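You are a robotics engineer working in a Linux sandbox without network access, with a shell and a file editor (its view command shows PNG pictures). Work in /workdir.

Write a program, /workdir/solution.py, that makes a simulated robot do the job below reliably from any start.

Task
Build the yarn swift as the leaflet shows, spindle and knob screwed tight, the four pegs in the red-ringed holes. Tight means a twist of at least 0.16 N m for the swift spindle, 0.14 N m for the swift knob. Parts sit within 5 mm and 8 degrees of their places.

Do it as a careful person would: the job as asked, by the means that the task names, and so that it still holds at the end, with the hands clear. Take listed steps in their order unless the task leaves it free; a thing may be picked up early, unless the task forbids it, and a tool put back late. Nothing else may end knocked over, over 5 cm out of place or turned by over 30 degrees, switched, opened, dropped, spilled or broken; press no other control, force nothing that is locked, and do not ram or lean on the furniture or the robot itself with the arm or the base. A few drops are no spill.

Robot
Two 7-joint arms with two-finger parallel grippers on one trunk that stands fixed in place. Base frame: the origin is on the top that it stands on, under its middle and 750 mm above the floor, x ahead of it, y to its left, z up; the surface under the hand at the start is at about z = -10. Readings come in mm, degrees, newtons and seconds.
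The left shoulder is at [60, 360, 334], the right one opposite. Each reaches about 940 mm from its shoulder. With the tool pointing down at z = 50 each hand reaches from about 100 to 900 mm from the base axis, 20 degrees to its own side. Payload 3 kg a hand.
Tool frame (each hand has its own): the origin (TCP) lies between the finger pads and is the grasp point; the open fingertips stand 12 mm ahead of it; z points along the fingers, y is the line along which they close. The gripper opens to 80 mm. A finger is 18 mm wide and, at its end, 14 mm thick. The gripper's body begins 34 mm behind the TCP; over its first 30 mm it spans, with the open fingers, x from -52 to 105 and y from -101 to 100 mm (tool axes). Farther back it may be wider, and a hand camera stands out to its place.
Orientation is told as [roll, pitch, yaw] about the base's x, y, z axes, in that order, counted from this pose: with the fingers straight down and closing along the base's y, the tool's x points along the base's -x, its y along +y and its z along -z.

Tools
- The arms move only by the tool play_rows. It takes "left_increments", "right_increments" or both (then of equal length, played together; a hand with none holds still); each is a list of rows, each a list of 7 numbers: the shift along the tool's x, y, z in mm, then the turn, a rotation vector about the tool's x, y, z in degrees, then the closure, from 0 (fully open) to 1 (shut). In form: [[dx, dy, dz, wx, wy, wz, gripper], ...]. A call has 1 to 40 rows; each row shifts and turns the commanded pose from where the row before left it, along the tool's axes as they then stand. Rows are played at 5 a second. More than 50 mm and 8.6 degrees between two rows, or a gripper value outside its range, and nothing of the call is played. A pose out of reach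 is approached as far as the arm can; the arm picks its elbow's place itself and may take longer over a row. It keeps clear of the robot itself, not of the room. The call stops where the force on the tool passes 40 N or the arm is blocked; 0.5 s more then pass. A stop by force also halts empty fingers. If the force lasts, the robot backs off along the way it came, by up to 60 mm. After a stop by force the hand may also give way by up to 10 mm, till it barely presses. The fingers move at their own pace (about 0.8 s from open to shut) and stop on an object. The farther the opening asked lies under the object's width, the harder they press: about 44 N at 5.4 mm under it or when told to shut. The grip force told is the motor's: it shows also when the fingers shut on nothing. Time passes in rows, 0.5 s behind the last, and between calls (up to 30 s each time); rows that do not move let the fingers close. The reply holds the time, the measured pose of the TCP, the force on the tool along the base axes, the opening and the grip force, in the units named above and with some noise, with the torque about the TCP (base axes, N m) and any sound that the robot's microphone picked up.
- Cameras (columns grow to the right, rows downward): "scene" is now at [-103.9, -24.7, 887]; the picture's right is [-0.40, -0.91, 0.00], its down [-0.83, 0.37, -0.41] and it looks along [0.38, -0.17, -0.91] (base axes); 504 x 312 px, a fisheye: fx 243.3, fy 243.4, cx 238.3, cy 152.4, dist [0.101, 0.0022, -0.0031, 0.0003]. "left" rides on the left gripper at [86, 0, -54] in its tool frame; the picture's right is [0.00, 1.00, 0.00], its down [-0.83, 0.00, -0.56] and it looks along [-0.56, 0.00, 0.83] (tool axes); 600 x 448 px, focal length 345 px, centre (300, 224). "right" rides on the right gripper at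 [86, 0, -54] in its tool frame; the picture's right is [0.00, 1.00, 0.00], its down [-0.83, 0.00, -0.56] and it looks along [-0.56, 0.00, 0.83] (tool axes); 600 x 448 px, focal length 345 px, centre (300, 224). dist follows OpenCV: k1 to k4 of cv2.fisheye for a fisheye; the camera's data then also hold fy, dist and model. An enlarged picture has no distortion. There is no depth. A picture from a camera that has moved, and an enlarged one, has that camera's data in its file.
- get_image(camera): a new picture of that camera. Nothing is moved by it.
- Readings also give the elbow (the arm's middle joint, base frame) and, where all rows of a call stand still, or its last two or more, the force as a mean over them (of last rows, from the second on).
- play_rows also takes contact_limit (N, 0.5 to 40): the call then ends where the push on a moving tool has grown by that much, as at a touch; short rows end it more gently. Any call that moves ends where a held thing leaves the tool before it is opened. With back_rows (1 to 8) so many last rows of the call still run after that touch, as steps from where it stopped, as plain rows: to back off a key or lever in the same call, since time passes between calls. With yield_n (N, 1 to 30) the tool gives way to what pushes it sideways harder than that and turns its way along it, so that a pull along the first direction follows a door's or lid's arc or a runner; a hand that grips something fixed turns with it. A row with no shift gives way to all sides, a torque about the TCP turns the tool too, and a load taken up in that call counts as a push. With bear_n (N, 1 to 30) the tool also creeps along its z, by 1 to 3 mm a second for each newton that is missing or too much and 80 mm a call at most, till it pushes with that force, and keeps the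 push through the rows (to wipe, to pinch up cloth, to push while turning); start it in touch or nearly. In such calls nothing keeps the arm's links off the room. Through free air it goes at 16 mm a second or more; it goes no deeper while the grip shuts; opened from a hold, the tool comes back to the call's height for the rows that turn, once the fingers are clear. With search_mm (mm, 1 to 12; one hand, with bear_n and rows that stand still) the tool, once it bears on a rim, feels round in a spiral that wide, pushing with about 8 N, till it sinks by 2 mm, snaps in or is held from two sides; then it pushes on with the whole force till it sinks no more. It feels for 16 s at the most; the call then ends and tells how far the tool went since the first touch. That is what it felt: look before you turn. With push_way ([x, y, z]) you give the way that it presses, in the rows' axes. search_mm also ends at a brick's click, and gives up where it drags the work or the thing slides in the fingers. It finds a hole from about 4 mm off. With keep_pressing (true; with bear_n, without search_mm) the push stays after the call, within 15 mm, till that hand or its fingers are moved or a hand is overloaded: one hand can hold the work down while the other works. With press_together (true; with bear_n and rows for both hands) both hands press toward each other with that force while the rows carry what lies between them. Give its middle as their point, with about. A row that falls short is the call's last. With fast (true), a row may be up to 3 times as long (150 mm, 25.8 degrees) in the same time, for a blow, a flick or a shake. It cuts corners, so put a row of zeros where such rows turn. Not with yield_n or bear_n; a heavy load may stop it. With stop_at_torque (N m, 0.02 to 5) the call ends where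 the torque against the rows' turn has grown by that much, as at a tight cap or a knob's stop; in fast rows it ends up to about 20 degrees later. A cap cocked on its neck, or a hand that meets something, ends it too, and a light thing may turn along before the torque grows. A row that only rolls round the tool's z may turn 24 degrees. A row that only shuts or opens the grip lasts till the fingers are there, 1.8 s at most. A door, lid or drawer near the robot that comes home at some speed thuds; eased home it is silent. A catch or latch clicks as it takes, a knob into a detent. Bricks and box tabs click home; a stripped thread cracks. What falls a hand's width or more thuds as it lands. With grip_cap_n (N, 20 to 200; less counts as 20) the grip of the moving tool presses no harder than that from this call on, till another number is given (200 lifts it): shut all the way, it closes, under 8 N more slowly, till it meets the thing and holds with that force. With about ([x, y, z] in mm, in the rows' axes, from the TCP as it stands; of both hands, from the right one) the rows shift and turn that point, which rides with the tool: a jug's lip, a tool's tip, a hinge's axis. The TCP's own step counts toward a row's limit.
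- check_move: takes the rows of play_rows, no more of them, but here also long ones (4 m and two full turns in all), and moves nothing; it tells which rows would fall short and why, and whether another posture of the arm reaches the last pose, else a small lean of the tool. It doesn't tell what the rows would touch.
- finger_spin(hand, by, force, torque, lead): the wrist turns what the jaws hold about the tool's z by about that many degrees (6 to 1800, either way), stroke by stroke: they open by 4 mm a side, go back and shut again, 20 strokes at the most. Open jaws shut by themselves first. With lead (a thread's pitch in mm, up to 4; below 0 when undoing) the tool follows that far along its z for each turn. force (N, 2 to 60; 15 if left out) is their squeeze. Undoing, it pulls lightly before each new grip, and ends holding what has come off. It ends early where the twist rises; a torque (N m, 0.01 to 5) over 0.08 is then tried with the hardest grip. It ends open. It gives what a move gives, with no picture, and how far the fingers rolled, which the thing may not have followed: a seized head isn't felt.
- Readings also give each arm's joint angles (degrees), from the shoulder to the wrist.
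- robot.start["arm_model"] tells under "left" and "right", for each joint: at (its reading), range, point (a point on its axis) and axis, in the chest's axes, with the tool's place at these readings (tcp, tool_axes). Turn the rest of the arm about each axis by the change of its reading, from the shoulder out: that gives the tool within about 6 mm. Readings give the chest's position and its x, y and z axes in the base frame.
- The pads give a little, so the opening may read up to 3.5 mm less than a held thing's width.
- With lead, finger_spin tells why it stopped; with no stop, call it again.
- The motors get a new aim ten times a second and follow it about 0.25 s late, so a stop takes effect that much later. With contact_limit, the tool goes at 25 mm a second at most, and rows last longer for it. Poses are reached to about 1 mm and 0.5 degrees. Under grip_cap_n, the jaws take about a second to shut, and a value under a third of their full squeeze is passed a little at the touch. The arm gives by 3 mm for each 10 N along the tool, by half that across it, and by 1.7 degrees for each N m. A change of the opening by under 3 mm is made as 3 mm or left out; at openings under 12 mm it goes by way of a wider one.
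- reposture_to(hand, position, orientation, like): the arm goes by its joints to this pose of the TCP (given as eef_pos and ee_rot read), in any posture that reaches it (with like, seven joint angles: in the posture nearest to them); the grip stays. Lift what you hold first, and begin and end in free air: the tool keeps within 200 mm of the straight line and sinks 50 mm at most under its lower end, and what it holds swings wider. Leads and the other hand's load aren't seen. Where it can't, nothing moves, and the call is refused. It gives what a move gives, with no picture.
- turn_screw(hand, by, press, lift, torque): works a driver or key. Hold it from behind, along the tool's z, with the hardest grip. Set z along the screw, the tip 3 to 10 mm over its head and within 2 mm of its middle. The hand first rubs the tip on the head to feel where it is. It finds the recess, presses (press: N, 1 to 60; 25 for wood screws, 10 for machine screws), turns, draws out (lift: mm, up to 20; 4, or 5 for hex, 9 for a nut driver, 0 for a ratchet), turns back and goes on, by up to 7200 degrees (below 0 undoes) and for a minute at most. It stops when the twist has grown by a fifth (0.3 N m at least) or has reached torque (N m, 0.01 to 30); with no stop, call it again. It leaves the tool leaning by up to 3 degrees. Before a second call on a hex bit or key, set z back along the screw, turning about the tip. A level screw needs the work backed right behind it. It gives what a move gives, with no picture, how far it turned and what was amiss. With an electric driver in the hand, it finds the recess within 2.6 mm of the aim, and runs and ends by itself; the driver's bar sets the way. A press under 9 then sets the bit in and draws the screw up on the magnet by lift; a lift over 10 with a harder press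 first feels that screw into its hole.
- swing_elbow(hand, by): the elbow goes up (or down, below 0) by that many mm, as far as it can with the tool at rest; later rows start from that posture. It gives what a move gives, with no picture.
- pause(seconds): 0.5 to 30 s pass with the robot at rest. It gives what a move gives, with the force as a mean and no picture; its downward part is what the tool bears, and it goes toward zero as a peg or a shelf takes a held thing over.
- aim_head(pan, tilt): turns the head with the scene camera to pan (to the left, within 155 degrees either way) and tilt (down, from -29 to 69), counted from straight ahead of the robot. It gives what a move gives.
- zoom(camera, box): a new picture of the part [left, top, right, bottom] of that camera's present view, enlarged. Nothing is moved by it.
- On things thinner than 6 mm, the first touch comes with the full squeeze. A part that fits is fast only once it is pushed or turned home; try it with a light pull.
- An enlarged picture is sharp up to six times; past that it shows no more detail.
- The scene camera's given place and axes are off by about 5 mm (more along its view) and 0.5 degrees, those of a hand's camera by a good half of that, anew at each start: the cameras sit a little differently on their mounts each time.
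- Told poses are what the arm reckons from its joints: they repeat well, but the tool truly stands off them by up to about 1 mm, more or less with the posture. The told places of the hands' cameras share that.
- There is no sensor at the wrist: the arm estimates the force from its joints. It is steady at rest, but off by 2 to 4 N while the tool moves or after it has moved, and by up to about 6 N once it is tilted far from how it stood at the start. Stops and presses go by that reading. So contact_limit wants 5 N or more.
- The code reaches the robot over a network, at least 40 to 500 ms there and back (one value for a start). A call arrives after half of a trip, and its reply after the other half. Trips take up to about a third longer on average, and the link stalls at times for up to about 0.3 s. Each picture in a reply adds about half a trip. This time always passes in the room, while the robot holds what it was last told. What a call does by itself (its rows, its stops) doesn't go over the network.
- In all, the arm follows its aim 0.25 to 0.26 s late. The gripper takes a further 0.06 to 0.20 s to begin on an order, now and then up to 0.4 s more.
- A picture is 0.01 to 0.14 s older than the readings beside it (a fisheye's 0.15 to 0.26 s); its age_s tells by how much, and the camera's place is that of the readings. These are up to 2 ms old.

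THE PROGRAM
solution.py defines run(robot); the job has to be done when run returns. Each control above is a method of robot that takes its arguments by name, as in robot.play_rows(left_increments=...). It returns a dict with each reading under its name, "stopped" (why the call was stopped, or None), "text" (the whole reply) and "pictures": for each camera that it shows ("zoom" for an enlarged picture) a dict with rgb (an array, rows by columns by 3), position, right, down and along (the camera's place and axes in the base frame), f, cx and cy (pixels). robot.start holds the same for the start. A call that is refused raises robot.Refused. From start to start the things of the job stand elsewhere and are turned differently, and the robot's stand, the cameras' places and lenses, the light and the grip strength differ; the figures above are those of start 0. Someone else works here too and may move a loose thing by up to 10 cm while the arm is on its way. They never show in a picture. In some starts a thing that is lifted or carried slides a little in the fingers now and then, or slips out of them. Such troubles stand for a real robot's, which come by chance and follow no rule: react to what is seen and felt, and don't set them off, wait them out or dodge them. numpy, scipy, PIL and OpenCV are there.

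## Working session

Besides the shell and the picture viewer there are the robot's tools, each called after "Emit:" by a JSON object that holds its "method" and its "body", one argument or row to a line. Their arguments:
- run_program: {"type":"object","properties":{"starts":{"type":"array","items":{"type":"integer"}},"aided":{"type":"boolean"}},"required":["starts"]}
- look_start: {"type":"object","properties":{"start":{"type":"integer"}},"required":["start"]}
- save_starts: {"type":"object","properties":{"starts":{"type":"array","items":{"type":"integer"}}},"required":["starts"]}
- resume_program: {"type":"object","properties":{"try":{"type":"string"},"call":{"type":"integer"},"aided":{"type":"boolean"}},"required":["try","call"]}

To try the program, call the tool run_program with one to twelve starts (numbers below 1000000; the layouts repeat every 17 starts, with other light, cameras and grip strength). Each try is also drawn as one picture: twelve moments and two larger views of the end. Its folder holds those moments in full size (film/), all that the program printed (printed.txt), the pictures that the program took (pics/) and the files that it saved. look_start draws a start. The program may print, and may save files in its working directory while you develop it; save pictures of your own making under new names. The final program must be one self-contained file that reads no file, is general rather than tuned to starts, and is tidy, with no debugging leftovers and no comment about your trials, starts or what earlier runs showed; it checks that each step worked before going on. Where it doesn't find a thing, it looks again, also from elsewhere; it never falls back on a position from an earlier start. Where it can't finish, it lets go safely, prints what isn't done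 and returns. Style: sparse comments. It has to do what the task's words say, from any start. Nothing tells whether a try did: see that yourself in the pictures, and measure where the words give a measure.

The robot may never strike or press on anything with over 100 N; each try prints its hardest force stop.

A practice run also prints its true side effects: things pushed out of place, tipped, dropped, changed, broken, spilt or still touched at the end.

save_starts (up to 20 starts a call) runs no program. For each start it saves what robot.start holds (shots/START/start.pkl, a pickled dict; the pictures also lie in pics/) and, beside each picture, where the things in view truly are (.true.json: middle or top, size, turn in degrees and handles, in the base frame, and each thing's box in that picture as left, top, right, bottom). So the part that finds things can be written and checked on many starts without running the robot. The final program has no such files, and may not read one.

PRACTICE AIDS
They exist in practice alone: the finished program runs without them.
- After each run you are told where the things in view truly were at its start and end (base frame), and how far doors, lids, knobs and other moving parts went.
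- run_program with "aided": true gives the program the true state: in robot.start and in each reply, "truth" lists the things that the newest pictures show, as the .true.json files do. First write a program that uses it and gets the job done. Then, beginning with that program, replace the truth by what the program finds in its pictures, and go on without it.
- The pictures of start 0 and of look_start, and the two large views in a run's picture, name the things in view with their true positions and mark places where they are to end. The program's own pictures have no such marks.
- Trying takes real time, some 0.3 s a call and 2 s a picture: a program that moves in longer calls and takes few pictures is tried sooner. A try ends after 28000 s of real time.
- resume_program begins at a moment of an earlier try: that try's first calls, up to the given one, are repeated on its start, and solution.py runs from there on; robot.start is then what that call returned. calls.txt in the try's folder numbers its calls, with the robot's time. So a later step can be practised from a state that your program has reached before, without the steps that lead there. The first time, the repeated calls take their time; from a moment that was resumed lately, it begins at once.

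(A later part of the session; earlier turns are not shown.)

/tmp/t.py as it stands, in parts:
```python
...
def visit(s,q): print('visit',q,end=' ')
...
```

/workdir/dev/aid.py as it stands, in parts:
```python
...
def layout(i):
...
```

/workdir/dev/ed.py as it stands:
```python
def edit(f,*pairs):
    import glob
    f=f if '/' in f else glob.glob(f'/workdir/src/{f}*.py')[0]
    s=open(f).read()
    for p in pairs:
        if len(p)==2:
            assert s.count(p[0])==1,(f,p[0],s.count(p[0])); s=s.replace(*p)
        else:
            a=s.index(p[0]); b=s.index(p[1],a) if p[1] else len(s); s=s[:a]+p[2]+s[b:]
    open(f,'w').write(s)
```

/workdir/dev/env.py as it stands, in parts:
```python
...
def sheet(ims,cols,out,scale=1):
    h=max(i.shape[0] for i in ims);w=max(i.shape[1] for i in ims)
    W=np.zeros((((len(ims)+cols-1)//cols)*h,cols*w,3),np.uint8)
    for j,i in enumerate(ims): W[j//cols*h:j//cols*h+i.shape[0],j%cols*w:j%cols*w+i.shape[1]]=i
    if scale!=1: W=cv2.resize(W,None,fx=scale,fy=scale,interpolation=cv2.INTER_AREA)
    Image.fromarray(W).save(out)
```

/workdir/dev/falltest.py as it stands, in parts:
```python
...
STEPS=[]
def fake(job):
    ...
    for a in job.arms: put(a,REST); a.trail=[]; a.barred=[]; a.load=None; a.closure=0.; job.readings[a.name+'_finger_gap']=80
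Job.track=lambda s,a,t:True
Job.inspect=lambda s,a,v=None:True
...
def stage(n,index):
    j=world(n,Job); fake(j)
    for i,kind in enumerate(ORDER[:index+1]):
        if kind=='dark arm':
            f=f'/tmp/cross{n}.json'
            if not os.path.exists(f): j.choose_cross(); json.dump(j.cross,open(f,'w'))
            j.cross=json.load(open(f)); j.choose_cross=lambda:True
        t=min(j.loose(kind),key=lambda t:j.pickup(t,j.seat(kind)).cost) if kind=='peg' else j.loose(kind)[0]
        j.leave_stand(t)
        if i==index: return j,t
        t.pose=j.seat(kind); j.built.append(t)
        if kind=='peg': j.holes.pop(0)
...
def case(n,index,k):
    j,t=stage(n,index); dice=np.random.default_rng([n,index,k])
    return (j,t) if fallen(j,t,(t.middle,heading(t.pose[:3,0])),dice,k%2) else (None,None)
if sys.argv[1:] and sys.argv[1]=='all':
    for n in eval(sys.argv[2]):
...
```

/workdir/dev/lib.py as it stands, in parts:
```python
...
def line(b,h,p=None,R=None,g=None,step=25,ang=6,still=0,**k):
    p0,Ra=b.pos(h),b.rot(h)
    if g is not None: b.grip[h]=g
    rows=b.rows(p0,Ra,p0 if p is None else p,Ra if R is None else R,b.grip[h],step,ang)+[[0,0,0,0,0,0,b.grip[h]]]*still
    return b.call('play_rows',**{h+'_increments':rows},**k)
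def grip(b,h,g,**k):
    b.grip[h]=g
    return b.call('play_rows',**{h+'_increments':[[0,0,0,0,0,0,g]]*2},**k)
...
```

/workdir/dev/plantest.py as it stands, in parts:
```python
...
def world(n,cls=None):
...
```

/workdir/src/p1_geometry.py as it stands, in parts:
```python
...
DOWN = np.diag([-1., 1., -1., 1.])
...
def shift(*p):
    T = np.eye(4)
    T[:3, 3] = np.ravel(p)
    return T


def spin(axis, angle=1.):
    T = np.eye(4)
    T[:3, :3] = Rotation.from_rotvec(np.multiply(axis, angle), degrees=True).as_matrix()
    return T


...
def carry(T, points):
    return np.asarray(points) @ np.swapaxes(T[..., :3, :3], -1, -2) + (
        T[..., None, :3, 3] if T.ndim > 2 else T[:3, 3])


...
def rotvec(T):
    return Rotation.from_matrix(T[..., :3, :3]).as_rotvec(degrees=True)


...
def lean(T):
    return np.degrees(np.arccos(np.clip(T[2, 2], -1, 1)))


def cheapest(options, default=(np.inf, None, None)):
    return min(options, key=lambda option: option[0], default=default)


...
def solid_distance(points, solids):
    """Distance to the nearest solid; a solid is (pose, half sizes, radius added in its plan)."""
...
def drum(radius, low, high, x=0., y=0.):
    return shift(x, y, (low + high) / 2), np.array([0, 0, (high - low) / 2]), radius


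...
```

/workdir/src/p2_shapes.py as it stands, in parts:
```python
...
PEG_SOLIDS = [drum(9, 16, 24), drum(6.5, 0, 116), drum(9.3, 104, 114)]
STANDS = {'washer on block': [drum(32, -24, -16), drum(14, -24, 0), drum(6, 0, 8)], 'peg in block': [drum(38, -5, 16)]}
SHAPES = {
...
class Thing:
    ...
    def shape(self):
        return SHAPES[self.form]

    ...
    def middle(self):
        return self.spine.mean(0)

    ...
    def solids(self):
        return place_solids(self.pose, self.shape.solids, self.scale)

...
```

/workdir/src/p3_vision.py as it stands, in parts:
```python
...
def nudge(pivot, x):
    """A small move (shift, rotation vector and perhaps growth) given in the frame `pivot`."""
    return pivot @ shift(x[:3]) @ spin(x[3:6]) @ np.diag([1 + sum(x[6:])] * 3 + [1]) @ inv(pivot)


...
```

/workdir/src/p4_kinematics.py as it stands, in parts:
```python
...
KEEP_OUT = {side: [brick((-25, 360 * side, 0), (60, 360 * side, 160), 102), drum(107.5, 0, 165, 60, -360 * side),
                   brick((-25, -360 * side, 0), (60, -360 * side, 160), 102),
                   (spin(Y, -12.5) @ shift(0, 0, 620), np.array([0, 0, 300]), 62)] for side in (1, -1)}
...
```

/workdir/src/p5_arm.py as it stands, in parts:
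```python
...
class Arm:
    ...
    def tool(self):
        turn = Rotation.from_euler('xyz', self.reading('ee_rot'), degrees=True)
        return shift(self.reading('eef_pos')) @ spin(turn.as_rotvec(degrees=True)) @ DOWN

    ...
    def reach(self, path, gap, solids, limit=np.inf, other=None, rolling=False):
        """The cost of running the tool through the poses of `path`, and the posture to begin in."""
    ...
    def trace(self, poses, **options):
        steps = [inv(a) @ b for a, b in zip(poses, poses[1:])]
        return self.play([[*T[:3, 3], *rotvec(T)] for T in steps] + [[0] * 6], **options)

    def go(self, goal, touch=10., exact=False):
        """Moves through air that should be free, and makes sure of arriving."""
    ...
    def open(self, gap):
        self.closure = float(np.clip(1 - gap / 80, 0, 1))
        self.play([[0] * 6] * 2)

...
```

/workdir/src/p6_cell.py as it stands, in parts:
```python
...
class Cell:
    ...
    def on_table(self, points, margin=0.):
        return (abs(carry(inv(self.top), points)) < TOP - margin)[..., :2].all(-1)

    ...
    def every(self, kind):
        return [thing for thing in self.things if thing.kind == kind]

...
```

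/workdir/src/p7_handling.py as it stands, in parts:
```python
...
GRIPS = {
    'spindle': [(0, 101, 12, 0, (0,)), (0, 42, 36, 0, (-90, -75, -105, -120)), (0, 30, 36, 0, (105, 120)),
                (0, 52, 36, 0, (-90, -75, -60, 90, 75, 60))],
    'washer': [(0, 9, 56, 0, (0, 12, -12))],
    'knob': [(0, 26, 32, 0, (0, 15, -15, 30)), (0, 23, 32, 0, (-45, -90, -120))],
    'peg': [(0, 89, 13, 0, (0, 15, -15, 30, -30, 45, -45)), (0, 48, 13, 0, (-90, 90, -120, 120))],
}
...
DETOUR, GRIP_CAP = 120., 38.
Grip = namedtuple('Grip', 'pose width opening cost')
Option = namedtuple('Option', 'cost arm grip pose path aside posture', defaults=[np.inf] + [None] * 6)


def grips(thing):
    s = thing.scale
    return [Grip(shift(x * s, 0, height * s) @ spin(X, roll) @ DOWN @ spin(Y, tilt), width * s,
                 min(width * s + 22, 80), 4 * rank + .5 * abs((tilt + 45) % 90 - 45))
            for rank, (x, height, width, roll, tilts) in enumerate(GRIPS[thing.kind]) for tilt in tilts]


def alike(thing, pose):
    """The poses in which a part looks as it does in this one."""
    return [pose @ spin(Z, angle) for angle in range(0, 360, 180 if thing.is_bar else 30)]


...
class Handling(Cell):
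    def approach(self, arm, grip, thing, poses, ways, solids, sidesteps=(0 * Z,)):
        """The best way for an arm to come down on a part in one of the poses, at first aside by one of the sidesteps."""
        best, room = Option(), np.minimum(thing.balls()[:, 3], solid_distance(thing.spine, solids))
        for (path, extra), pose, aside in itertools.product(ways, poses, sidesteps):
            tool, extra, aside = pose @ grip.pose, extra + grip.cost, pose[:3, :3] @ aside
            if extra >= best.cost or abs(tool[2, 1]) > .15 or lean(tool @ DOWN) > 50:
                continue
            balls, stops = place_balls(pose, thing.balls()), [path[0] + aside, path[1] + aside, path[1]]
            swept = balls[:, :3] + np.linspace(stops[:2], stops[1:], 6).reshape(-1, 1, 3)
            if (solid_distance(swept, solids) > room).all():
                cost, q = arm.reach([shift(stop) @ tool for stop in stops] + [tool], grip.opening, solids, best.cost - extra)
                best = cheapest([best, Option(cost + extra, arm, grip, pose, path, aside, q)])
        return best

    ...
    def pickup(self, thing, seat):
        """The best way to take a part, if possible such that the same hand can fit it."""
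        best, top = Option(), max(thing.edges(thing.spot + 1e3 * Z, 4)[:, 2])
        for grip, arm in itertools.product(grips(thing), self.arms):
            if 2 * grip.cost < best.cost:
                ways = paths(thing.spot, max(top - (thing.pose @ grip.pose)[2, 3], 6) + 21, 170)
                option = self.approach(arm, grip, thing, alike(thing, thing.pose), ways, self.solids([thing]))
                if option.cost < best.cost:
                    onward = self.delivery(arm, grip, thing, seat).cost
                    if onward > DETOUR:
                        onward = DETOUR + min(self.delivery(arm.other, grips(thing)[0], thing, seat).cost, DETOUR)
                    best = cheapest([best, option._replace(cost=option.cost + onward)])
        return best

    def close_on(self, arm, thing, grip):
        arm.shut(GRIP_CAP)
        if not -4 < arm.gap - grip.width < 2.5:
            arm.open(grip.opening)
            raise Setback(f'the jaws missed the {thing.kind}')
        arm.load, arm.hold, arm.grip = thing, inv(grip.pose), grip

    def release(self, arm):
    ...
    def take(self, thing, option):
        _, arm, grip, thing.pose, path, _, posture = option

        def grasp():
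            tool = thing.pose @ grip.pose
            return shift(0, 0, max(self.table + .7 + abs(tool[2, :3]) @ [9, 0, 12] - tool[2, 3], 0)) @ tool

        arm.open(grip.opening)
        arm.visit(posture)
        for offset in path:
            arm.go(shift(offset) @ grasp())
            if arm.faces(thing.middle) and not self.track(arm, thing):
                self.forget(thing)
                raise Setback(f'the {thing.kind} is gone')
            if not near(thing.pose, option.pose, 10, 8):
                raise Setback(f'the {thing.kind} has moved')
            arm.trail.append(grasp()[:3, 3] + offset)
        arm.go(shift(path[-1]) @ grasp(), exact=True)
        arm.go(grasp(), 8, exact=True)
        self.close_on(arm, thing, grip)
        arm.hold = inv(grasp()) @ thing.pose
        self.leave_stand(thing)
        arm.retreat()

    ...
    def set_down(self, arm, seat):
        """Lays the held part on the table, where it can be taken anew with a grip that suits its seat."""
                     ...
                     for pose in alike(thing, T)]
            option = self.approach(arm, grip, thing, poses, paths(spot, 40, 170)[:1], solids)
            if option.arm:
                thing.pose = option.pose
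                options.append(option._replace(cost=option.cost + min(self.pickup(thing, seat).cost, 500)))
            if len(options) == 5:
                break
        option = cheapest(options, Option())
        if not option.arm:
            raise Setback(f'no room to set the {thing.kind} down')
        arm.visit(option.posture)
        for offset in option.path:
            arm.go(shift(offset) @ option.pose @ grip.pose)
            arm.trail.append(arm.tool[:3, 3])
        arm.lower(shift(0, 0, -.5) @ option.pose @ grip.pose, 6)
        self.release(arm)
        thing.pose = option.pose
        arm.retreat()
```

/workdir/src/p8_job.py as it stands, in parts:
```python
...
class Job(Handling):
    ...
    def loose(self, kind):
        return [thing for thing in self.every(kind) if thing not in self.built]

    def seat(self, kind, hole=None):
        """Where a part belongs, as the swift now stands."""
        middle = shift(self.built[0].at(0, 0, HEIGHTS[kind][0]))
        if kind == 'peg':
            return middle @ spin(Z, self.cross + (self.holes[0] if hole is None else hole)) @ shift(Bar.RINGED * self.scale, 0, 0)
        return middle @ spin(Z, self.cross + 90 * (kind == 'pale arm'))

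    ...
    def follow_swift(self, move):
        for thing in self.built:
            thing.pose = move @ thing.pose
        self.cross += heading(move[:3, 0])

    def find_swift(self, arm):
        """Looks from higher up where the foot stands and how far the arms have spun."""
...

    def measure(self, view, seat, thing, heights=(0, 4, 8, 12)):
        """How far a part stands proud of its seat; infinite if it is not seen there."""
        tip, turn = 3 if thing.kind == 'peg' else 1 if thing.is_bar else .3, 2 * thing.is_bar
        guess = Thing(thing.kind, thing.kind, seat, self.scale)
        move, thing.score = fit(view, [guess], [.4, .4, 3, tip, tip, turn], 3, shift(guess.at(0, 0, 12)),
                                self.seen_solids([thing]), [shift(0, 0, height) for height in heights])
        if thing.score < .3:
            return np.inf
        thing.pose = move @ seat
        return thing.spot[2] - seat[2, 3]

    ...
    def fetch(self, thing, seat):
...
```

```bash
cd /workdir && cat > /tmp/c.py <<'E'
import sys; F=sys.argv[1]; sys.argv=sys.argv[:1]
exec(open('/workdir/dev/falltest.py').read())
base=list(GRIPS['knob'])
more=base+[(0,23,32,0,(-60,-135)),(0,18,36,90,(0,)),(0,18,36,-90,(0,))]
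most=more+[(0,16,40,r,(-90,-60,-120,-45,-135)) for r in (45,-45,135,-135)]
for l in open(F):
    if l.startswith('FAIL'):
        n,i,k=map(int,l.split()[1:4]); j,t=case(n,i,k); out=[]
        j.delivery=lambda *a:Option(0)
        for bars in (1,0):
            if not bars: j.things=[u for u in j.things if not u.is_bar]
            for G in (base,more,most):
                GRIPS['knob']=G; out.append('%4.0f'%j.pickup(t,j.seat('knob')).cost)
        GRIPS['knob']=base
        print(n,k,t.middle[:2],'lean %.0f'%lean(t.pose),'foot %.0f'%norm((t.middle-j.built[0].spot)[:2]),'near %.0f'%solid_distance(t.middle,j.solids([t])),*out,flush=True)
E
export OMP_NUM_THREADS=1 OPENBLAS_NUM_THREADS=1; (timeout 560 python /tmp/c.py /tmp/f0.txt > /tmp/c0.txt 2>&1 &) ; timeout 560 python /tmp/c.py /tmp/f1.txt > /tmp/c1.txt 2>&1; cat /tmp/c0.txt /tmp/c1.txt
```

```text
0 3 [ 355. -109.] lean 90 foot 131 near 41  inf  inf  inf  inf   14   14
0 5 [ 371. -169.] lean 90 foot 191 near 85  inf  inf  104    7    7    7
2 0 [  93. -241.] lean 0 foot 376 near 25  inf  inf  inf  inf  inf  inf
2 1 [ 156. -158.] lean 90 foot 273 near 34  inf  inf   28  inf  inf   28
2 3 [225. -63.] lean 90 foot 160 near 27  inf   53   53  inf   21   21
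2 4 [ 120. -174.] lean 90 foot 311 near 29  inf  inf   41  inf  inf   41
4 0 [168. -50.] lean 90 foot 214 near 60  inf  inf  inf   11   11   11
4 1 [150.  -3.] lean 90 foot 172 near 74  inf  inf  inf  inf   31   31
4 2 [168. -25.] lean 0 foot 190 near 55  inf  inf  inf    3    3    3
4 3 [137.  34.] lean 90 foot 142 near 50  inf  inf  inf  inf  inf  inf
4 4 [97.  4.] lean 0 foot 188 near 42  inf  inf  inf  inf  inf  inf
4 5 [152. -34.] lean 90 foot 201 near 71  inf  inf  inf  inf  inf   57
8 0 [  66. -208.] lean 90 foot 344 near 58  inf  inf   78  inf  inf   78
8 1 [  68. -241.] lean 90 foot 365 near 26  inf  inf  inf  inf  inf  inf
8 3 [213. -74.] lean 90 foot 145 near 59   63   63   63   36   36   36
8 5 [  72. -110.] lean 90 foot 284 near 77  inf   18   18  inf   18   18
10 1 [259.  91.] lean 0 foot 125 near 39  inf  inf  inf    2    2    2
10 3 [261. 115.] lean 0 foot 103 near 17  inf  inf  inf    2    2    2
12 3 [478. 110.] lean 90 foot 168 near 81  inf  inf   75    9    9    9
12 5 [442.  94.] lean 90 foot 131 near 44  inf  inf   71  inf   14   14
14 0 [102. -47.] lean 90 foot 306 near 58  inf  inf  inf  inf  inf  inf
14 1 [283. -88.] lean 0 foot 127 near 41  inf  inf  inf    1    1    1
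14 2 [112. -35.] lean 90 foot 297 near 62  inf  inf  inf  inf  inf  inf
14 3 [118. -83.] lean 90 foot 291 near 87  inf   26   26  inf   26   26
14 4 [ 82. -15.] lean 90 foot 330 near 28  inf  inf  inf  inf  inf  inf
1 1 [322. 215.] lean 90 foot 99 near 20  inf  inf  inf  inf   20   20
1 3 [317. 169.] lean 0 foot 132 near 53  inf  inf  inf    2    2    2
1 5 [309. 275.] lean 90 foot 99 near 20  inf  inf  inf  inf   17   17
3 1 [262.  67.] lean 90 foot 113 near 33  inf  inf  inf  inf   15   15
3 3 [372.  32.] lean 0 foot 96 near 17  inf  inf  inf    2    2    2
3 5 [331. -71.] lean 0 foot 199 near 31  inf  inf  inf    1    1    1
5 1 [262. 225.] lean 90 foot 129 near 42  inf  inf   91  inf   17   17
5 2 [251. 172.] lean 90 foot 163 near 76  inf   69   69    9    9    9
5 3 [276. 289.] lean 90 foot 113 near 26  inf  inf  inf  inf   42   42
5 5 [197. 270.] lean 90 foot 189 near 47  inf  108  108  inf   30   30
9 1 [349.  86.] lean 90 foot 156 near 72  inf  inf  inf   11   11   11
9 3 [376. 104.] lean 0 foot 131 near 47  inf  inf  inf    1    1    1
11 0 [ 124. -109.] lean 90 foot 281 near 51  inf  inf  inf  inf  inf  inf
11 1 [140.  38.] lean 90 foot 133 near 36  inf  inf  inf  inf  inf  inf
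11 2 [ 146. -111.] lean 90 foot 280 near 29  inf   44   44  inf   44   44
11 3 [101. -41.] lean 0 foot 220 near 54  inf  inf  inf  inf  inf  inf
11 4 [  61. -181.] lean 90 foot 365 near 84  inf   61   41   42   42   42
11 5 [  96. -118.] lean 90 foot 295 near 80  inf   48   48   20   20   20
13 1 [341.  81.] lean 0 foot 96 near 17  inf  inf  inf    9    9    9
13 4 [ 326. -122.] lean 90 foot 294 near 37  inf  inf   27   34   34   34
15 0 [194. 231.] lean 90 foot 163 near 57  inf  inf  inf   25   25   25
15 1 [227. 342.] lean 90 foot 163 near 75  inf  inf  inf  inf  inf   48
15 3 [234. 244.] lean 90 foot 123 near 35  inf  inf  inf  inf  inf   32
15 4 [248. 205.] lean 0 foot 116 near 28  inf  inf  inf    2    2    2
15 5 [241. 141.] lean 90 foot 155 near 67  inf  inf  inf    5    5    5
```

```bash
cd /workdir && python - <<'E'
exec(open('dev/ed.py').read())
edit('p7',("(0, 23, 32, 0, (-45, -90, -120))],","""(0, 23, 32, 0, (-45, -60, -90, -120, -135)), (0, 18, 36, 90, (0,)),
             (0, 18, 36, -90, (0,)), *((0, 16, 40, roll, (-90, -60, -120)) for roll in (45, -45, 135, -135))],"""))
edit('p8',("""        if not option.arm:
            thing.pose = thing.pose @ spin(Z, 0 if thing.is_bar else 10)
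""","""        if option.cost > 2 * DETOUR and self.turn_cross(thing) or not option.arm:
            thing.pose = thing.pose @ spin(Z, 0 if thing.is_bar else 10)
"""),
("""    def measure(self, view""",'''    def turn_cross(self, thing):
        """Spins the cross out of a part's way, with open jaws astride one arm; tells whether that was of use."""
        cross = [part for part in self.built if part.is_bar or part.kind == 'peg']
        solids, above, best = self.solids(self.built), shift(0, 0, 120), (2 * DETOUR, None)

        def astride(hole, roll):
            return self.seat('peg', hole) @ shift(0, 0, 12) @ spin(Z, roll) @ DOWN

        for angle in range(-90, 91, 15) if cross else ():
            turns = np.array([nudge(self.hub, [0, 0, 0, 0, 0, part]) for part in np.linspace(0, angle, 31)])
            if min(solid_distance(carry(turns, part.spine), solids).min() for part in cross) < 30:
                continue
            self.follow_swift(turns[-1])
            effort = self.pickup(thing, self.seat(thing.kind)).cost + .1 * abs(angle)
            self.follow_swift(inv(turns[-1]))
            for arm, *hold in itertools.product(self.arms, self.holes if len(cross) > 1 else (0, 180), (0, 180)):
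                if effort < best[0]:
                    sweep = turns[::10] @ astride(*hold)
                    cost, q = arm.reach([above @ sweep[0], *sweep, above @ sweep[-1]], 48, solids)
                    best = cheapest([best, (effort + cost, arm, q, hold, turns)])
        if not best[1]:
            return False
        _, arm, posture, hold, turns = best
        arm.open(48)
        arm.visit(posture)
        self.find_swift(arm)
        arm.go(above @ astride(*hold))
        arm.trail.append(arm.tool[:3, 3])
        arm.go(astride(*hold), 8)
        start = arm.tool
        arm.trace(turns @ start, contact_limit=12)
        arm.trail = [arm.tool[:3, 3] + above[:3, 3]]
        self.follow_swift(nudge(self.hub, [0, 0, 0, 0, 0, rotvec(arm.tool @ inv(start))[2]]))
        self.find_swift(arm)
        return True

    def measure(self, view'''))
E
sed -i 's/^Job.track=lambda s,a,t:True/Job.track=lambda s,a,t:True\nJob.find_swift=lambda s,a:(a.retreat(),STEPS.append("turn%.0f"%s.cross))/' dev/falltest.py
export OMP_NUM_THREADS=1 OPENBLAS_NUM_THREADS=1; (python dev/falltest.py all "range(0,17,2)" "(0,1,2,3,4,5,7)" "range(4)" > /tmp/f0.txt 2>&1 &) ; python dev/falltest.py all "range(1,17,2)" "(0,1,2,3,4,5,7)" "range(4)" > /tmp/f1.txt 2>&1; while pgrep -f "falltest.py all" | grep -qv $$; do sleep 5; pgrep -f "^python dev/falltest" >/dev/null || break; done
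```

```text
Still running in the background as job /tmp/bash_jobs.1000/beb725d65c57 (pid 29939).
```

```bash
cd /workdir; cat /tmp/f[01].txt | awk '{k=$3" "($4%2?"far":"near"); n[k]++; if($1=="FAIL")f[k]++} END{for(k in n)print k,f[k]+0"/"n[k]}' | sort | tr '\n' ';'; echo; cat /tmp/f[01].txt | grep -v "^ok" | sort -k3,3n -k2,2n | cut -c1-150; grep -c turn /tmp/f[01].txt
```

```text
0 far 3/32;0 near 0/32;1 far 0/32;1 near 1/32;2 far 2/32;2 near 3/32;3 far 0/32;3 near 0/32;4 far 14/32;4 near 5/32;5 far 19/32;5 near 17/32;7 far 12/30;7 near 11/30;
FAIL 8 0 1 spindle [ 428. -107.] not_be_reached 0s
FAIL 11 0 3 spindle [271. 228.] not_be_reached 0s
FAIL 13 0 3 spindle [294. 127.] not_be_reached 0s
FAIL 2 1 0 washer [ 88. -54.] not_be_reached 1s
FAIL 5 2 2 dark arm [425. 393.] not_be_reached 0s
FAIL 9 2 2 dark arm [499. 194.] not_be_reached 1s
FAIL 12 2 3 dark arm [310. 210.] not_be_reached 1s
FAIL 13 2 3 dark arm [438. 251.] not_be_reached 0s
FAIL 14 2 2 dark arm [355.  81.] not_be_reached 0s
FAIL 1 4 1 knob [322. 215.] not_be_reached turn150 turn165 not_be_reached _the_right_arm 13s
FAIL 2 4 0 knob [  93. -241.] not_be_reached 25s
FAIL 3 4 3 knob [372.  32.] not_be_reached 23s
FAIL 4 4 1 knob [150.  -3.] not_be_reached 2s
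FAIL 4 4 2 knob [168. -25.] not_be_reached 4s
FAIL 4 4 3 knob [137.  34.] not_be_reached 3s
FAIL 5 4 1 knob [262. 225.] _the_right_arm 29s
FAIL 5 4 3 knob [276. 289.] not_be_reached 6s
FAIL 8 4 0 knob [  66. -208.] not_be_reached L13 down _the_knob_down down _the_knob_down down _the_knob_down down _the_knob_down 41s
FAIL 8 4 1 knob [  68. -241.] not_be_reached 11s
FAIL 9 4 1 knob [349.  86.] not_be_reached turn165 turn150 not_be_reached R13 down _the_knob_down 16s
FAIL 10 4 3 knob [261. 115.] not_be_reached 8s
FAIL 11 4 1 knob [140.  38.] not_be_reached 2s
FAIL 11 4 3 knob [101. -41.] not_be_reached 4s
FAIL 13 4 1 knob [341.  81.] not_be_reached 20s
FAIL 14 4 0 knob [102. -47.] not_be_reached L16 down _the_knob_down down _the_knob_down down _the_knob_down 34s
FAIL 14 4 2 knob [112. -35.] not_be_reached L13 down _the_knob_down down _the_knob_down down _the_knob_down down _the_knob_down 41s
FAIL 15 4 1 knob [227. 342.] not_be_reached turn135 turn105 not_be_reached _the_right_arm 9s
FAIL 15 4 3 knob [234. 244.] not_be_reached R19 down _the_knob_down 10s
FAIL 0 5 0 peg [ 239. -190.] not_be_reached 1s
FAIL 0 5 1 peg [ 237. -190.] not_be_reached 1s
FAIL 2 5 0 peg [ -46. -157.] not_be_reached 2s
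FAIL 2 5 2 peg [  11. -104.] not_be_reached 2s
FAIL 3 5 0 peg [ 152. -243.] not_be_reached 2s
FAIL 3 5 1 peg [273.  29.] not_be_reached 2s
FAIL 3 5 2 peg [ 198. -120.] not_be_reached 2s
FAIL 4 5 0 peg [161. -65.] not_be_reached 1s
FAIL 4 5 1 peg [258. 278.] not_be_reached 1s
FAIL 4 5 2 peg [226.  47.] not_be_reached 1s
FAIL 4 5 3 peg [304.  68.] not_be_reached 1s
FAIL 5 5 0 peg [92.  5.] not_be_reached 2s
FAIL 5 5 1 peg [113.  87.] not_be_reached 2s
FAIL 5 5 2 peg [  38. -102.] not_be_reached 2s
FAIL 6 5 1 peg [ 243. -443.] not_be_reached 1s
FAIL 7 5 0 peg [ 275. -292.] not_be_reached 1s
FAIL 7 5 1 peg [ 113. -178.] not_be_reached 0s
FAIL 7 5 3 peg [198. -72.] not_be_reached 0s
FAIL 8 5 1 peg [ 261. -111.] turn75 turn30 not_be_reached _the_right_arm 10s
FAIL 8 5 2 peg [ 201. -306.] not_be_reached 2s
FAIL 8 5 3 peg [337. 153.] not_be_reached 2s
FAIL 9 5 1 peg [360.  79.] not_be_reached 1s
FAIL 9 5 3 peg [341.  57.] not_be_reached 1s
FAIL 10 5 0 peg [243. -60.] not_be_reached 1s
FAIL 10 5 1 peg [172. 383.] not_be_reached 1s
FAIL 10 5 2 peg [95. 82.] not_be_reached 1s
FAIL 10 5 3 peg [107.  63.] not_be_reached 1s
FAIL 11 5 1 peg [275.  82.] not_be_reached 1s
FAIL 11 5 2 peg [124. -86.] not_be_reached 1s
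FAIL 11 5 3 peg [209. 273.] not_be_reached 1s
FAIL 12 5 1 peg [193.  65.] not_be_reached 1s
FAIL 12 5 3 peg [209.  23.] not_be_reached 1s
FAIL 13 5 0 peg [ 372. -248.] not_be_reached 2s
FAIL 14 5 1 peg [ 346. -188.] not_be_reached 1s
FAIL 14 5 2 peg [ 174. -235.] not_be_reached 2s
FAIL 15 5 2 peg [213. -54.] not_be_reached 2s
FAIL 0 7 0 peg [ 200. -290.] not_be_reached 1s
FAIL 2 7 1 peg [ 48. -79.] not_be_reached 2s
FAIL 2 7 2 peg [-110. -188.] not_be_reached 2s
FAIL 4 7 3 peg [103.  -9.] not_be_reached 1s
FAIL 5 7 2 peg [214. -26.] not_be_reached 2s
FAIL 6 7 1 peg [ 204. -456.] not_be_reached 1s
FAIL 6 7 2 peg [ 164. -514.] not_be_reached 1s
FAIL 6 7 3 peg [ 248. -478.] not_be_reached 1s
FAIL 7 7 1 peg [291. -49.] not_be_reached 1s
FAIL 8 7 0 peg [ 319. -340.] not_be_reached 2s
FAIL 8 7 1 peg [ 262. -135.] turn75 turn105 not_be_reached _the_right_arm 10s
FAIL 8 7 2 peg [ 168. -411.] not_be_reached 2s
FAIL 8 7 3 peg [ 152. -250.] not_be_reached 2s
FAIL 9 7 0 peg [ 250. -255.] not_be_reached 1s
FAIL 10 7 1 peg [220.  -5.] not_be_reached 1s
FAIL 10 7 3 peg [121.  12.] not_be_reached 1s
FAIL 11 7 3 peg [ 152. -121.] not_be_reached 0s
FAIL 12 7 1 peg [ 345. -148.] not_be_reached 2s
FAIL 12 7 3 peg [316. -97.] not_be_reached 2s
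FAIL 13 7 0 peg [ 241. -351.] not_be_reached 2s
FAIL 13 7 2 peg [ 205. -345.] not_be_reached 2s
FAIL 15 7 0 peg [ 137. -219.] not_be_reached 2s
FAIL 15 7 2 peg [223. -49.] not_be_reached 2s
/tmp/f0.txt:14
/tmp/f1.txt:18
```

```bash
cd /workdir; python - <<'E'
exec(open('dev/ed.py').read())
edit('dev/falltest.py',("""    j,t=stage(n,index); dice=np.random.default_rng([n,index,k])
""","""    j,t=stage(n,index if index<5 else 8); dice=np.random.default_rng([n,index,k])
    if 5<=index<8: t.pose=world(n).every('peg')[index-5].pose
"""),("t=min(j.loose(kind),key=lambda t:j.pickup(t,j.seat(kind)).cost) if kind=='peg' else j.loose(kind)[0]","t=j.loose(kind)[0]"),
("if sys.argv[1:] and sys.argv[1]=='all':","""def plan_view(j,t,label):
    g=np.mgrid[260:-260:-2,260:-260:-2].transpose(1,2,0)+t.middle[:2]; im=np.full(g.shape[:2]+(3,),255,np.uint8)
    P=lambda z:np.dstack([g,np.full(g.shape[:2],j.table+z)])
    im[~j.on_table(P(0))]=(230,230,255)
    im[solid_distance(P(60),KEEP_OUT[1])<0]=(255,235,200)
    for z,c in ((3,(190,190,190)),(15,(170,170,170)),(45,(130,130,130)),(100,(70,70,70))): im[solid_distance(P(z),j.solids([t]))<0]=c
    m=solid_distance(P(156*j.scale),j.solids([t]))<0; im[m]=im[m]//2+np.uint8([0,40,127])
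    im[solid_distance(P(t.middle[2]-j.table),t.solids())<0]=(255,0,0)
    cv2.putText(im,label,(3,14),0,.45,(0,120,0),1); im[0]=im[:,0]=0; return im
if sys.argv[1:] and sys.argv[1]=='show':
    L=[l.split() for l in sys.stdin]
    sheet([plan_view(*case(*map(int,l[1:4])),' '.join(l[1:4])) for l in L],6,'/tmp/s.png')
if sys.argv[1:] and sys.argv[1]=='all':"""))
E
export OMP_NUM_THREADS=1 OPENBLAS_NUM_THREADS=1; (timeout 500 python dev/falltest.py all "range(0,17,2)" "(5,6,8)" "range(3)" > /tmp/g0.txt 2>&1 &) ; timeout 500 python dev/falltest.py all "range(1,17,2)" "(5,6,8)" "range(3)" > /tmp/g1.txt 2>&1; while pgrep -f "^python dev/falltest" >/dev/null; do sleep 2; done;  cat /tmp/g[01].txt | awk '{k=$3" "($4%2?"far":"near"); n[k]++; if($1=="FAIL")f[k]++} END{for(k in n)print k,f[k]+0"/"n[k]}' | sort | tr '\n' ';'; cat /tmp/g[01].txt | grep FAIL | head -30 | python dev/falltest.py show
```

```text
5 far 9/17;5 near 14/34;6 far 8/17;6 near 13/34;8 far 5/17;8 near 13/34;
```

View /tmp/s.png

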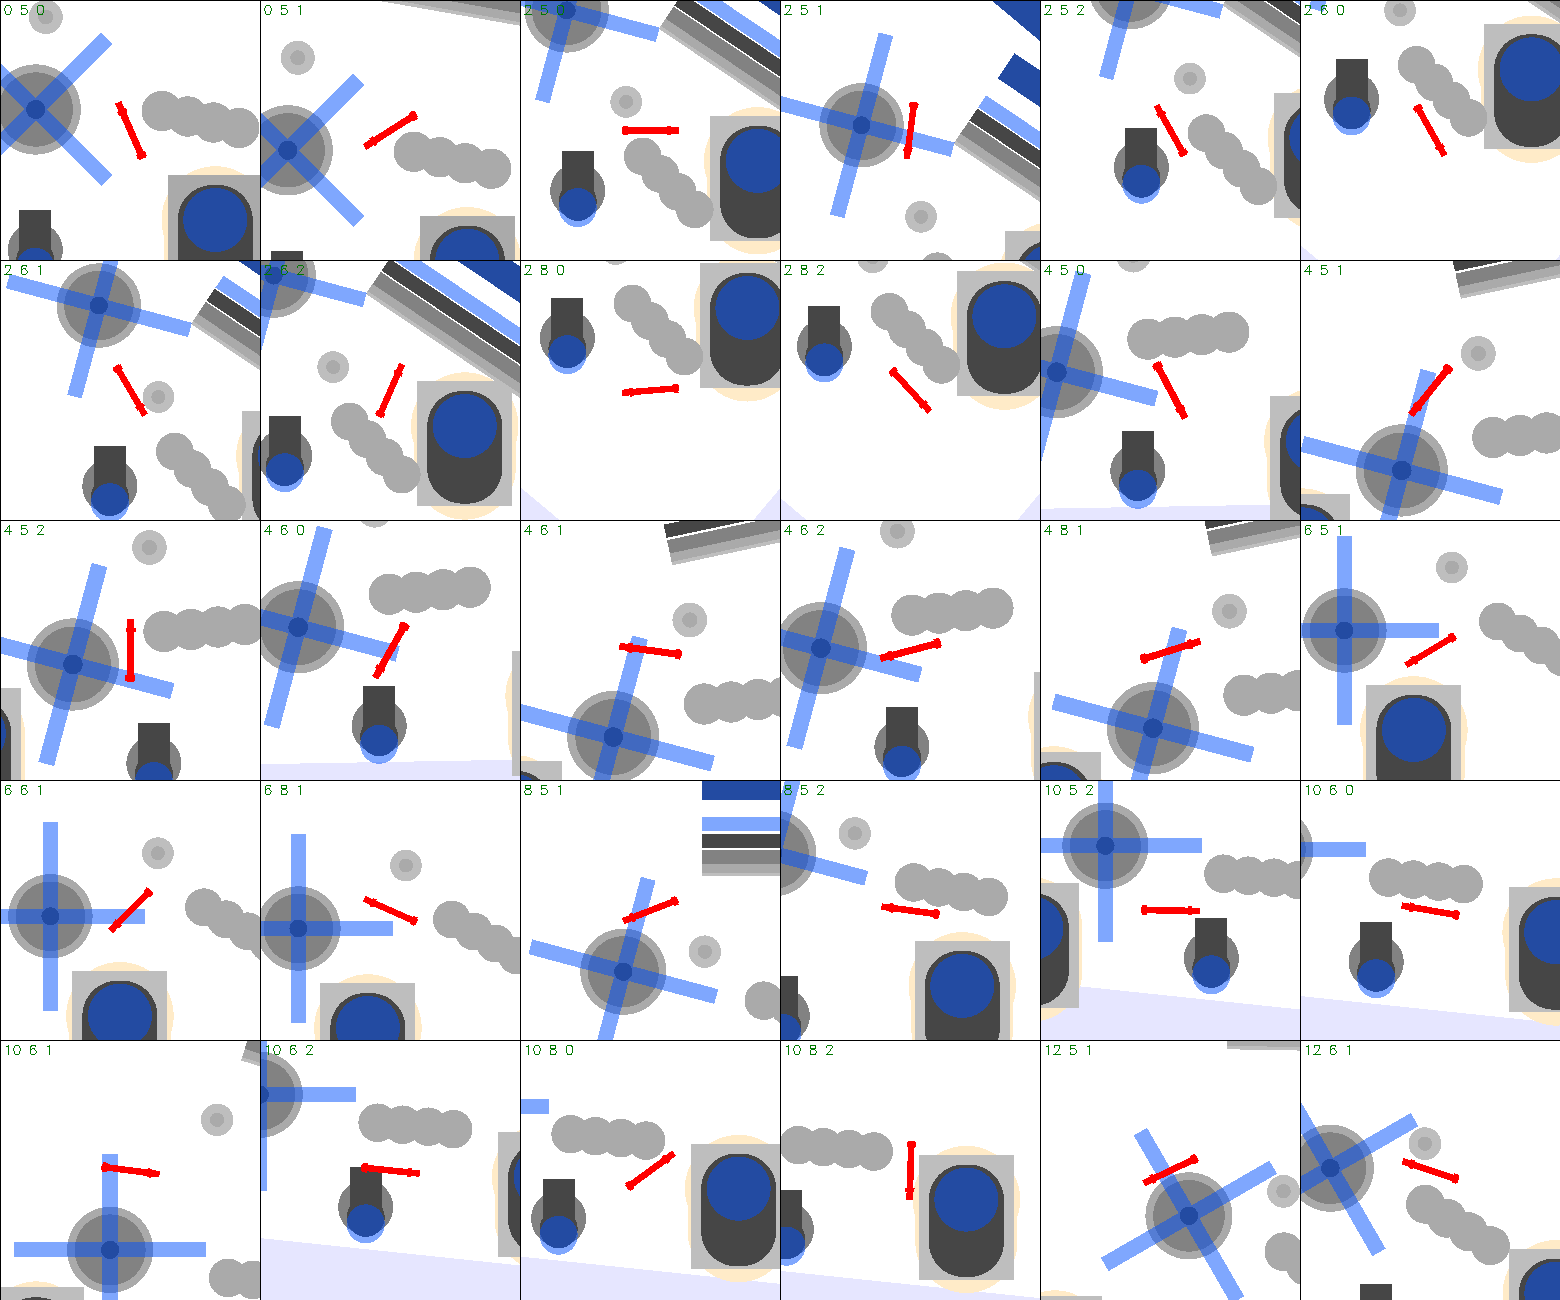

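```bash
cd /workdir; cat > /tmp/c.py <<'E'
import sys; sys.argv=sys.argv[:1]
exec(open('/workdir/dev/falltest.py').read())
for c in ((10,6,1),(4,6,1),(6,8,1),(0,5,0),(12,6,1),(10,8,0),(8,5,2),(2,5,0)):
    j,t=case(*c); out=[]
    cross=[p for p in j.built if p.is_bar or p.kind=='peg']
    for a in range(-90,91,15):
        T=nudge(j.hub,[0,0,0,0,0,a]); j.follow_swift(T)
        out.append('%.0f(%.0f)'%(j.pickup(t,j.seat('peg')).cost,min(solid_distance(p.spine,j.solids(j.built)).min() for p in cross))); j.follow_swift(inv(T))
    print(c,*out)
    j.things=[u for u in j.things if u not in cross]; j.delivery=lambda *a:Option(0)
    print('   no cross',j.pickup(t,j.seat('peg')).cost,end=' '); j.stands=[]; print('no stands',j.pickup(t,j.seat('peg')).cost)
E
python /tmp/c.py
```

```text
(10, 6, 1) inf(76) inf(54) inf(11) inf(-21) inf(-6) inf(33) inf(76) inf(54) inf(11) inf(-21) inf(-6) inf(33) inf(76)
   no cross inf no stands inf
(4, 6, 1) inf(74) inf(74) 145(25) inf(-12) inf(-2) inf(36) inf(74) inf(74) 146(25) inf(-12) inf(-2) inf(36) inf(74)
   no cross 10.165570596852962 no stands 10.165570596852962
(6, 8, 1) inf(68) inf(29) inf(5) inf(11) 285(45) inf(88) inf(68) inf(29) inf(5) inf(11) 167(45) inf(88) inf(68)
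   no cross 19.29148284685832 no stands 16.381830584840255
(0, 5, 0) inf(121) inf(75) inf(32) inf(24) inf(33) inf(77) inf(121) inf(75) inf(32) inf(24) inf(33) inf(77) inf(121)
   no cross inf no stands 9.457414672682198
(12, 6, 1) inf(75) inf(104) inf(127) inf(122) inf(79) inf(59) inf(75) inf(104) inf(127) inf(122) inf(79) inf(59) inf(75)
   no cross inf no stands 5.062151995384889
(10, 8, 0) inf(76) inf(54) inf(11) inf(-21) inf(-6) inf(33) inf(76) inf(54) inf(11) inf(-21) inf(-6) inf(33) inf(76)
   no cross inf no stands inf
(8, 5, 2) inf(81) inf(69) inf(74) inf(100) inf(136) inf(119) inf(81) inf(69) inf(74) inf(100) inf(136) inf(119) inf(81)
   no cross inf no stands 9.603548870094901
(2, 5, 0) inf(89) inf(60) inf(62) inf(96) inf(134) inf(128) inf(89) inf(60) inf(62) inf(96) inf(134) inf(128) inf(89)
   no cross inf no stands 6.091238564028574
```

```bash
cd /workdir; cat > /tmp/c.py <<'E'
import sys; sys.argv=sys.argv[:1]
exec(open('/workdir/dev/falltest.py').read())
for n in (0,13,14):
    L=layout(n); s=world(n).scale
    print([(t['name'],np.array(t['size'])/s) for t in L if 'block' in t['name']])
j,t=case(14,4,0); fake(j); arm=j.fetch(t,j.seat('knob')); print(STEPS,arm.grip.opening)
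np.set_printoptions(precision=2); print(inv(arm.hold)-arm.grip.pose)
_a=Job.approach
def ap(s,arm,grip,thing,poses,*a):
    r=_a(s,arm,grip,thing,poses,*a); print(len(poses),sum(abs((p@grip.pose)[2,1])<.15 and lean(p@grip.pose@DOWN)<50 for p in poses),r.cost,end=' | '); return r
Job.approach=ap; j.pickup=lambda *a:Option(0)
try: j.set_down(arm,j.seat('knob'))
except Setback as e: print(e)
E
python /tmp/c.py | cut -c1-700
```

```text
[('washer block', array([64., 64., 32.])), ('peg block', array([200.,  60.,  21.]))]
[('washer block', array([64., 64., 32.])), ('peg block', array([200.,  60.,  21.]))]
[('peg block', array([200.,  60.,  21.])), ('washer block', array([64., 64., 32.]))]Traceback (most recent call last):
  File "/tmp/c.py", line 6, in <module>
    j,t=case(14,4,0); fake(j); arm=j.fetch(t,j.seat('knob')); print(STEPS,arm.grip.opening)
                                   ~~~~~~~^^^^^^^^^^^^^^^^^^
  File "/workdir/src/p8_job.py", line 169, in fetch
    raise Setback(f'the {thing.kind} cannot be reached')
x.Setback: the knob cannot be reached
```

```bash
cd /workdir; python - <<'E'
exec(open('dev/ed.py').read())
edit('p2',("drum(38, -5, 16)","drum(34, -5, 16)"))
edit('p7',("(0, 48, 13, 0, (-90, 90, -120, 120))],","""
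            *((0, height, 13, 0, (-90, 90, -120, 120, -135, -60)) for height in (48, 38, 65, 88))],"""),("-45)), \n","-45)),\n"),
("Grip = namedtuple('Grip', 'pose width opening cost')\n",""),
("def grips(thing):","def alike",'''class Grip(namedtuple('Grip', 'pose width opening cost skew')):
    def on(self, pose):
        """The tool's pose for taking a part that lies in the given one."""
        tool = pose @ self.pose
        return nudge(shift(tool[:3, 3]), [0, 0, 0, 0, 0, self.skew]) @ tool if self.skew else tool


def grips(thing, skew=0):
    """The grips on a part. With a skew, the closing jaws have to swing it into line."""
    s = thing.scale
    return [Grip(shift(x * s, 0, height * s) @ spin(X, roll) @ DOWN @ spin(Y, tilt), width * s,
                 min(width * s + (12 if thing.kind == 'peg' and rank else 22) + skew ** 2 / 80, 80),
                 4 * rank + .5 * abs((tilt + 45) % 90 - 45) + abs(skew), skew)
            for rank, (x, height, width, roll, tilts) in enumerate(GRIPS[thing.kind]) for tilt in tilts]


'''),
("tool, extra, aside = pose @ grip.pose,","tool, extra, aside = grip.on(pose),"),
("""        for grip, arm in itertools.product(grips(thing), self.arms):
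            if 2 * grip.cost < best.cost:
""","""        skews = (0, 30, -30, 55, -55) if thing.form == 'peg' else (0,)
        for grip, arm in itertools.product([grip for skew in skews for grip in grips(thing, skew)], self.arms):
            if 2 * grip.cost < best.cost and not (grip.skew and best.cost < 2 * DETOUR):
"""),
("            tool = thing.pose @ grip.pose\n","            tool = grip.on(thing.pose)\n"),
("thing, inv(grip.pose), grip\n","thing, inv(grip.pose), grip._replace(skew=0)\n"),
("        arm.hold = inv(grasp()) @ thing.pose\n","        arm.hold = inv(grasp()) @ grip.on(thing.pose) @ arm.hold\n"))
E
sed -i 's/^j,t=case(14,4,0); fake(j);/j,t=case(14,4,0); fake(j); t.pose=t.pose@spin(Z,10);/; /^for n in/,+2d' /tmp/c.py; python /tmp/c.py | cut -c1-700
```

```text
Traceback (most recent call last):
  File "/tmp/c.py", line 3, in <module>
    j,t=case(14,4,0); fake(j); t.pose=t.pose@spin(Z,10); arm=j.fetch(t,j.seat('knob')); print(STEPS,arm.grip.opening)
                                                             ~~~~~~~^^^^^^^^^^^^^^^^^^
  File "/workdir/src/p8_job.py", line 169, in fetch
    raise Setback(f'the {thing.kind} cannot be reached')
x.Setback: the knob cannot be reached
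```

```bash
cd /workdir; cat > dev/fall.sh <<'E'
export OMP_NUM_THREADS=1 OPENBLAS_NUM_THREADS=1
python dev/falltest.py all "range(0,17,2)" "$1" "$2" > /tmp/g0.txt 2>&1 &
python dev/falltest.py all "range(1,17,2)" "$1" "$2" > /tmp/g1.txt 2>&1; wait
cat /tmp/g[01].txt | awk '{k=$3" "($4%2?"far":"near"); n[k]++; if($1=="FAIL")f[k]++} END{for(k in n)print k,f[k]+0"/"n[k]}' | sort | tr '\n' ';'
E
bash dev/fall.sh "(4,5,8)" "(0,2)"; cat /tmp/g[01].txt | grep -v ^ok | cut -c1-130;  cat /tmp/g[01].txt | grep FAIL | head -24 | python dev/falltest.py show
```

```text
Still running in the background as job /tmp/bash_jobs.1000/12efcc527779 (pid 30363).
```

View /tmp/s.png

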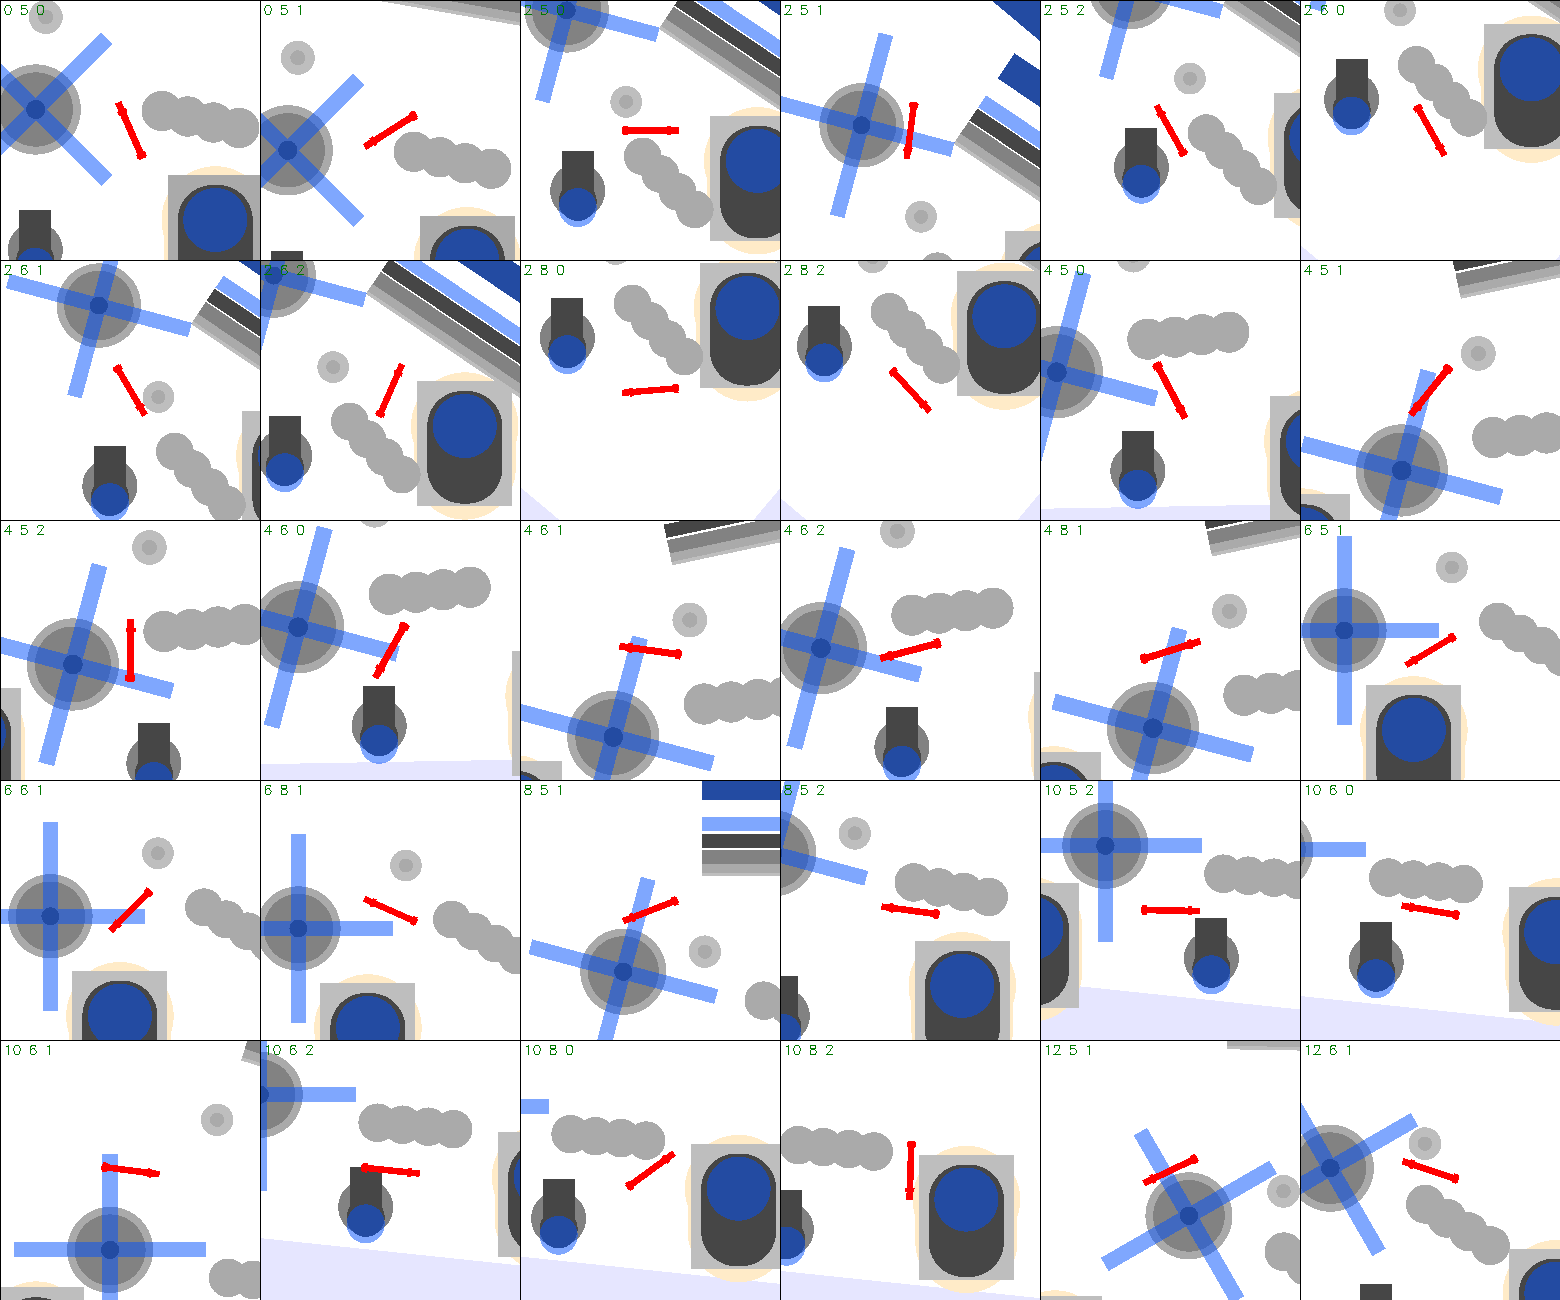

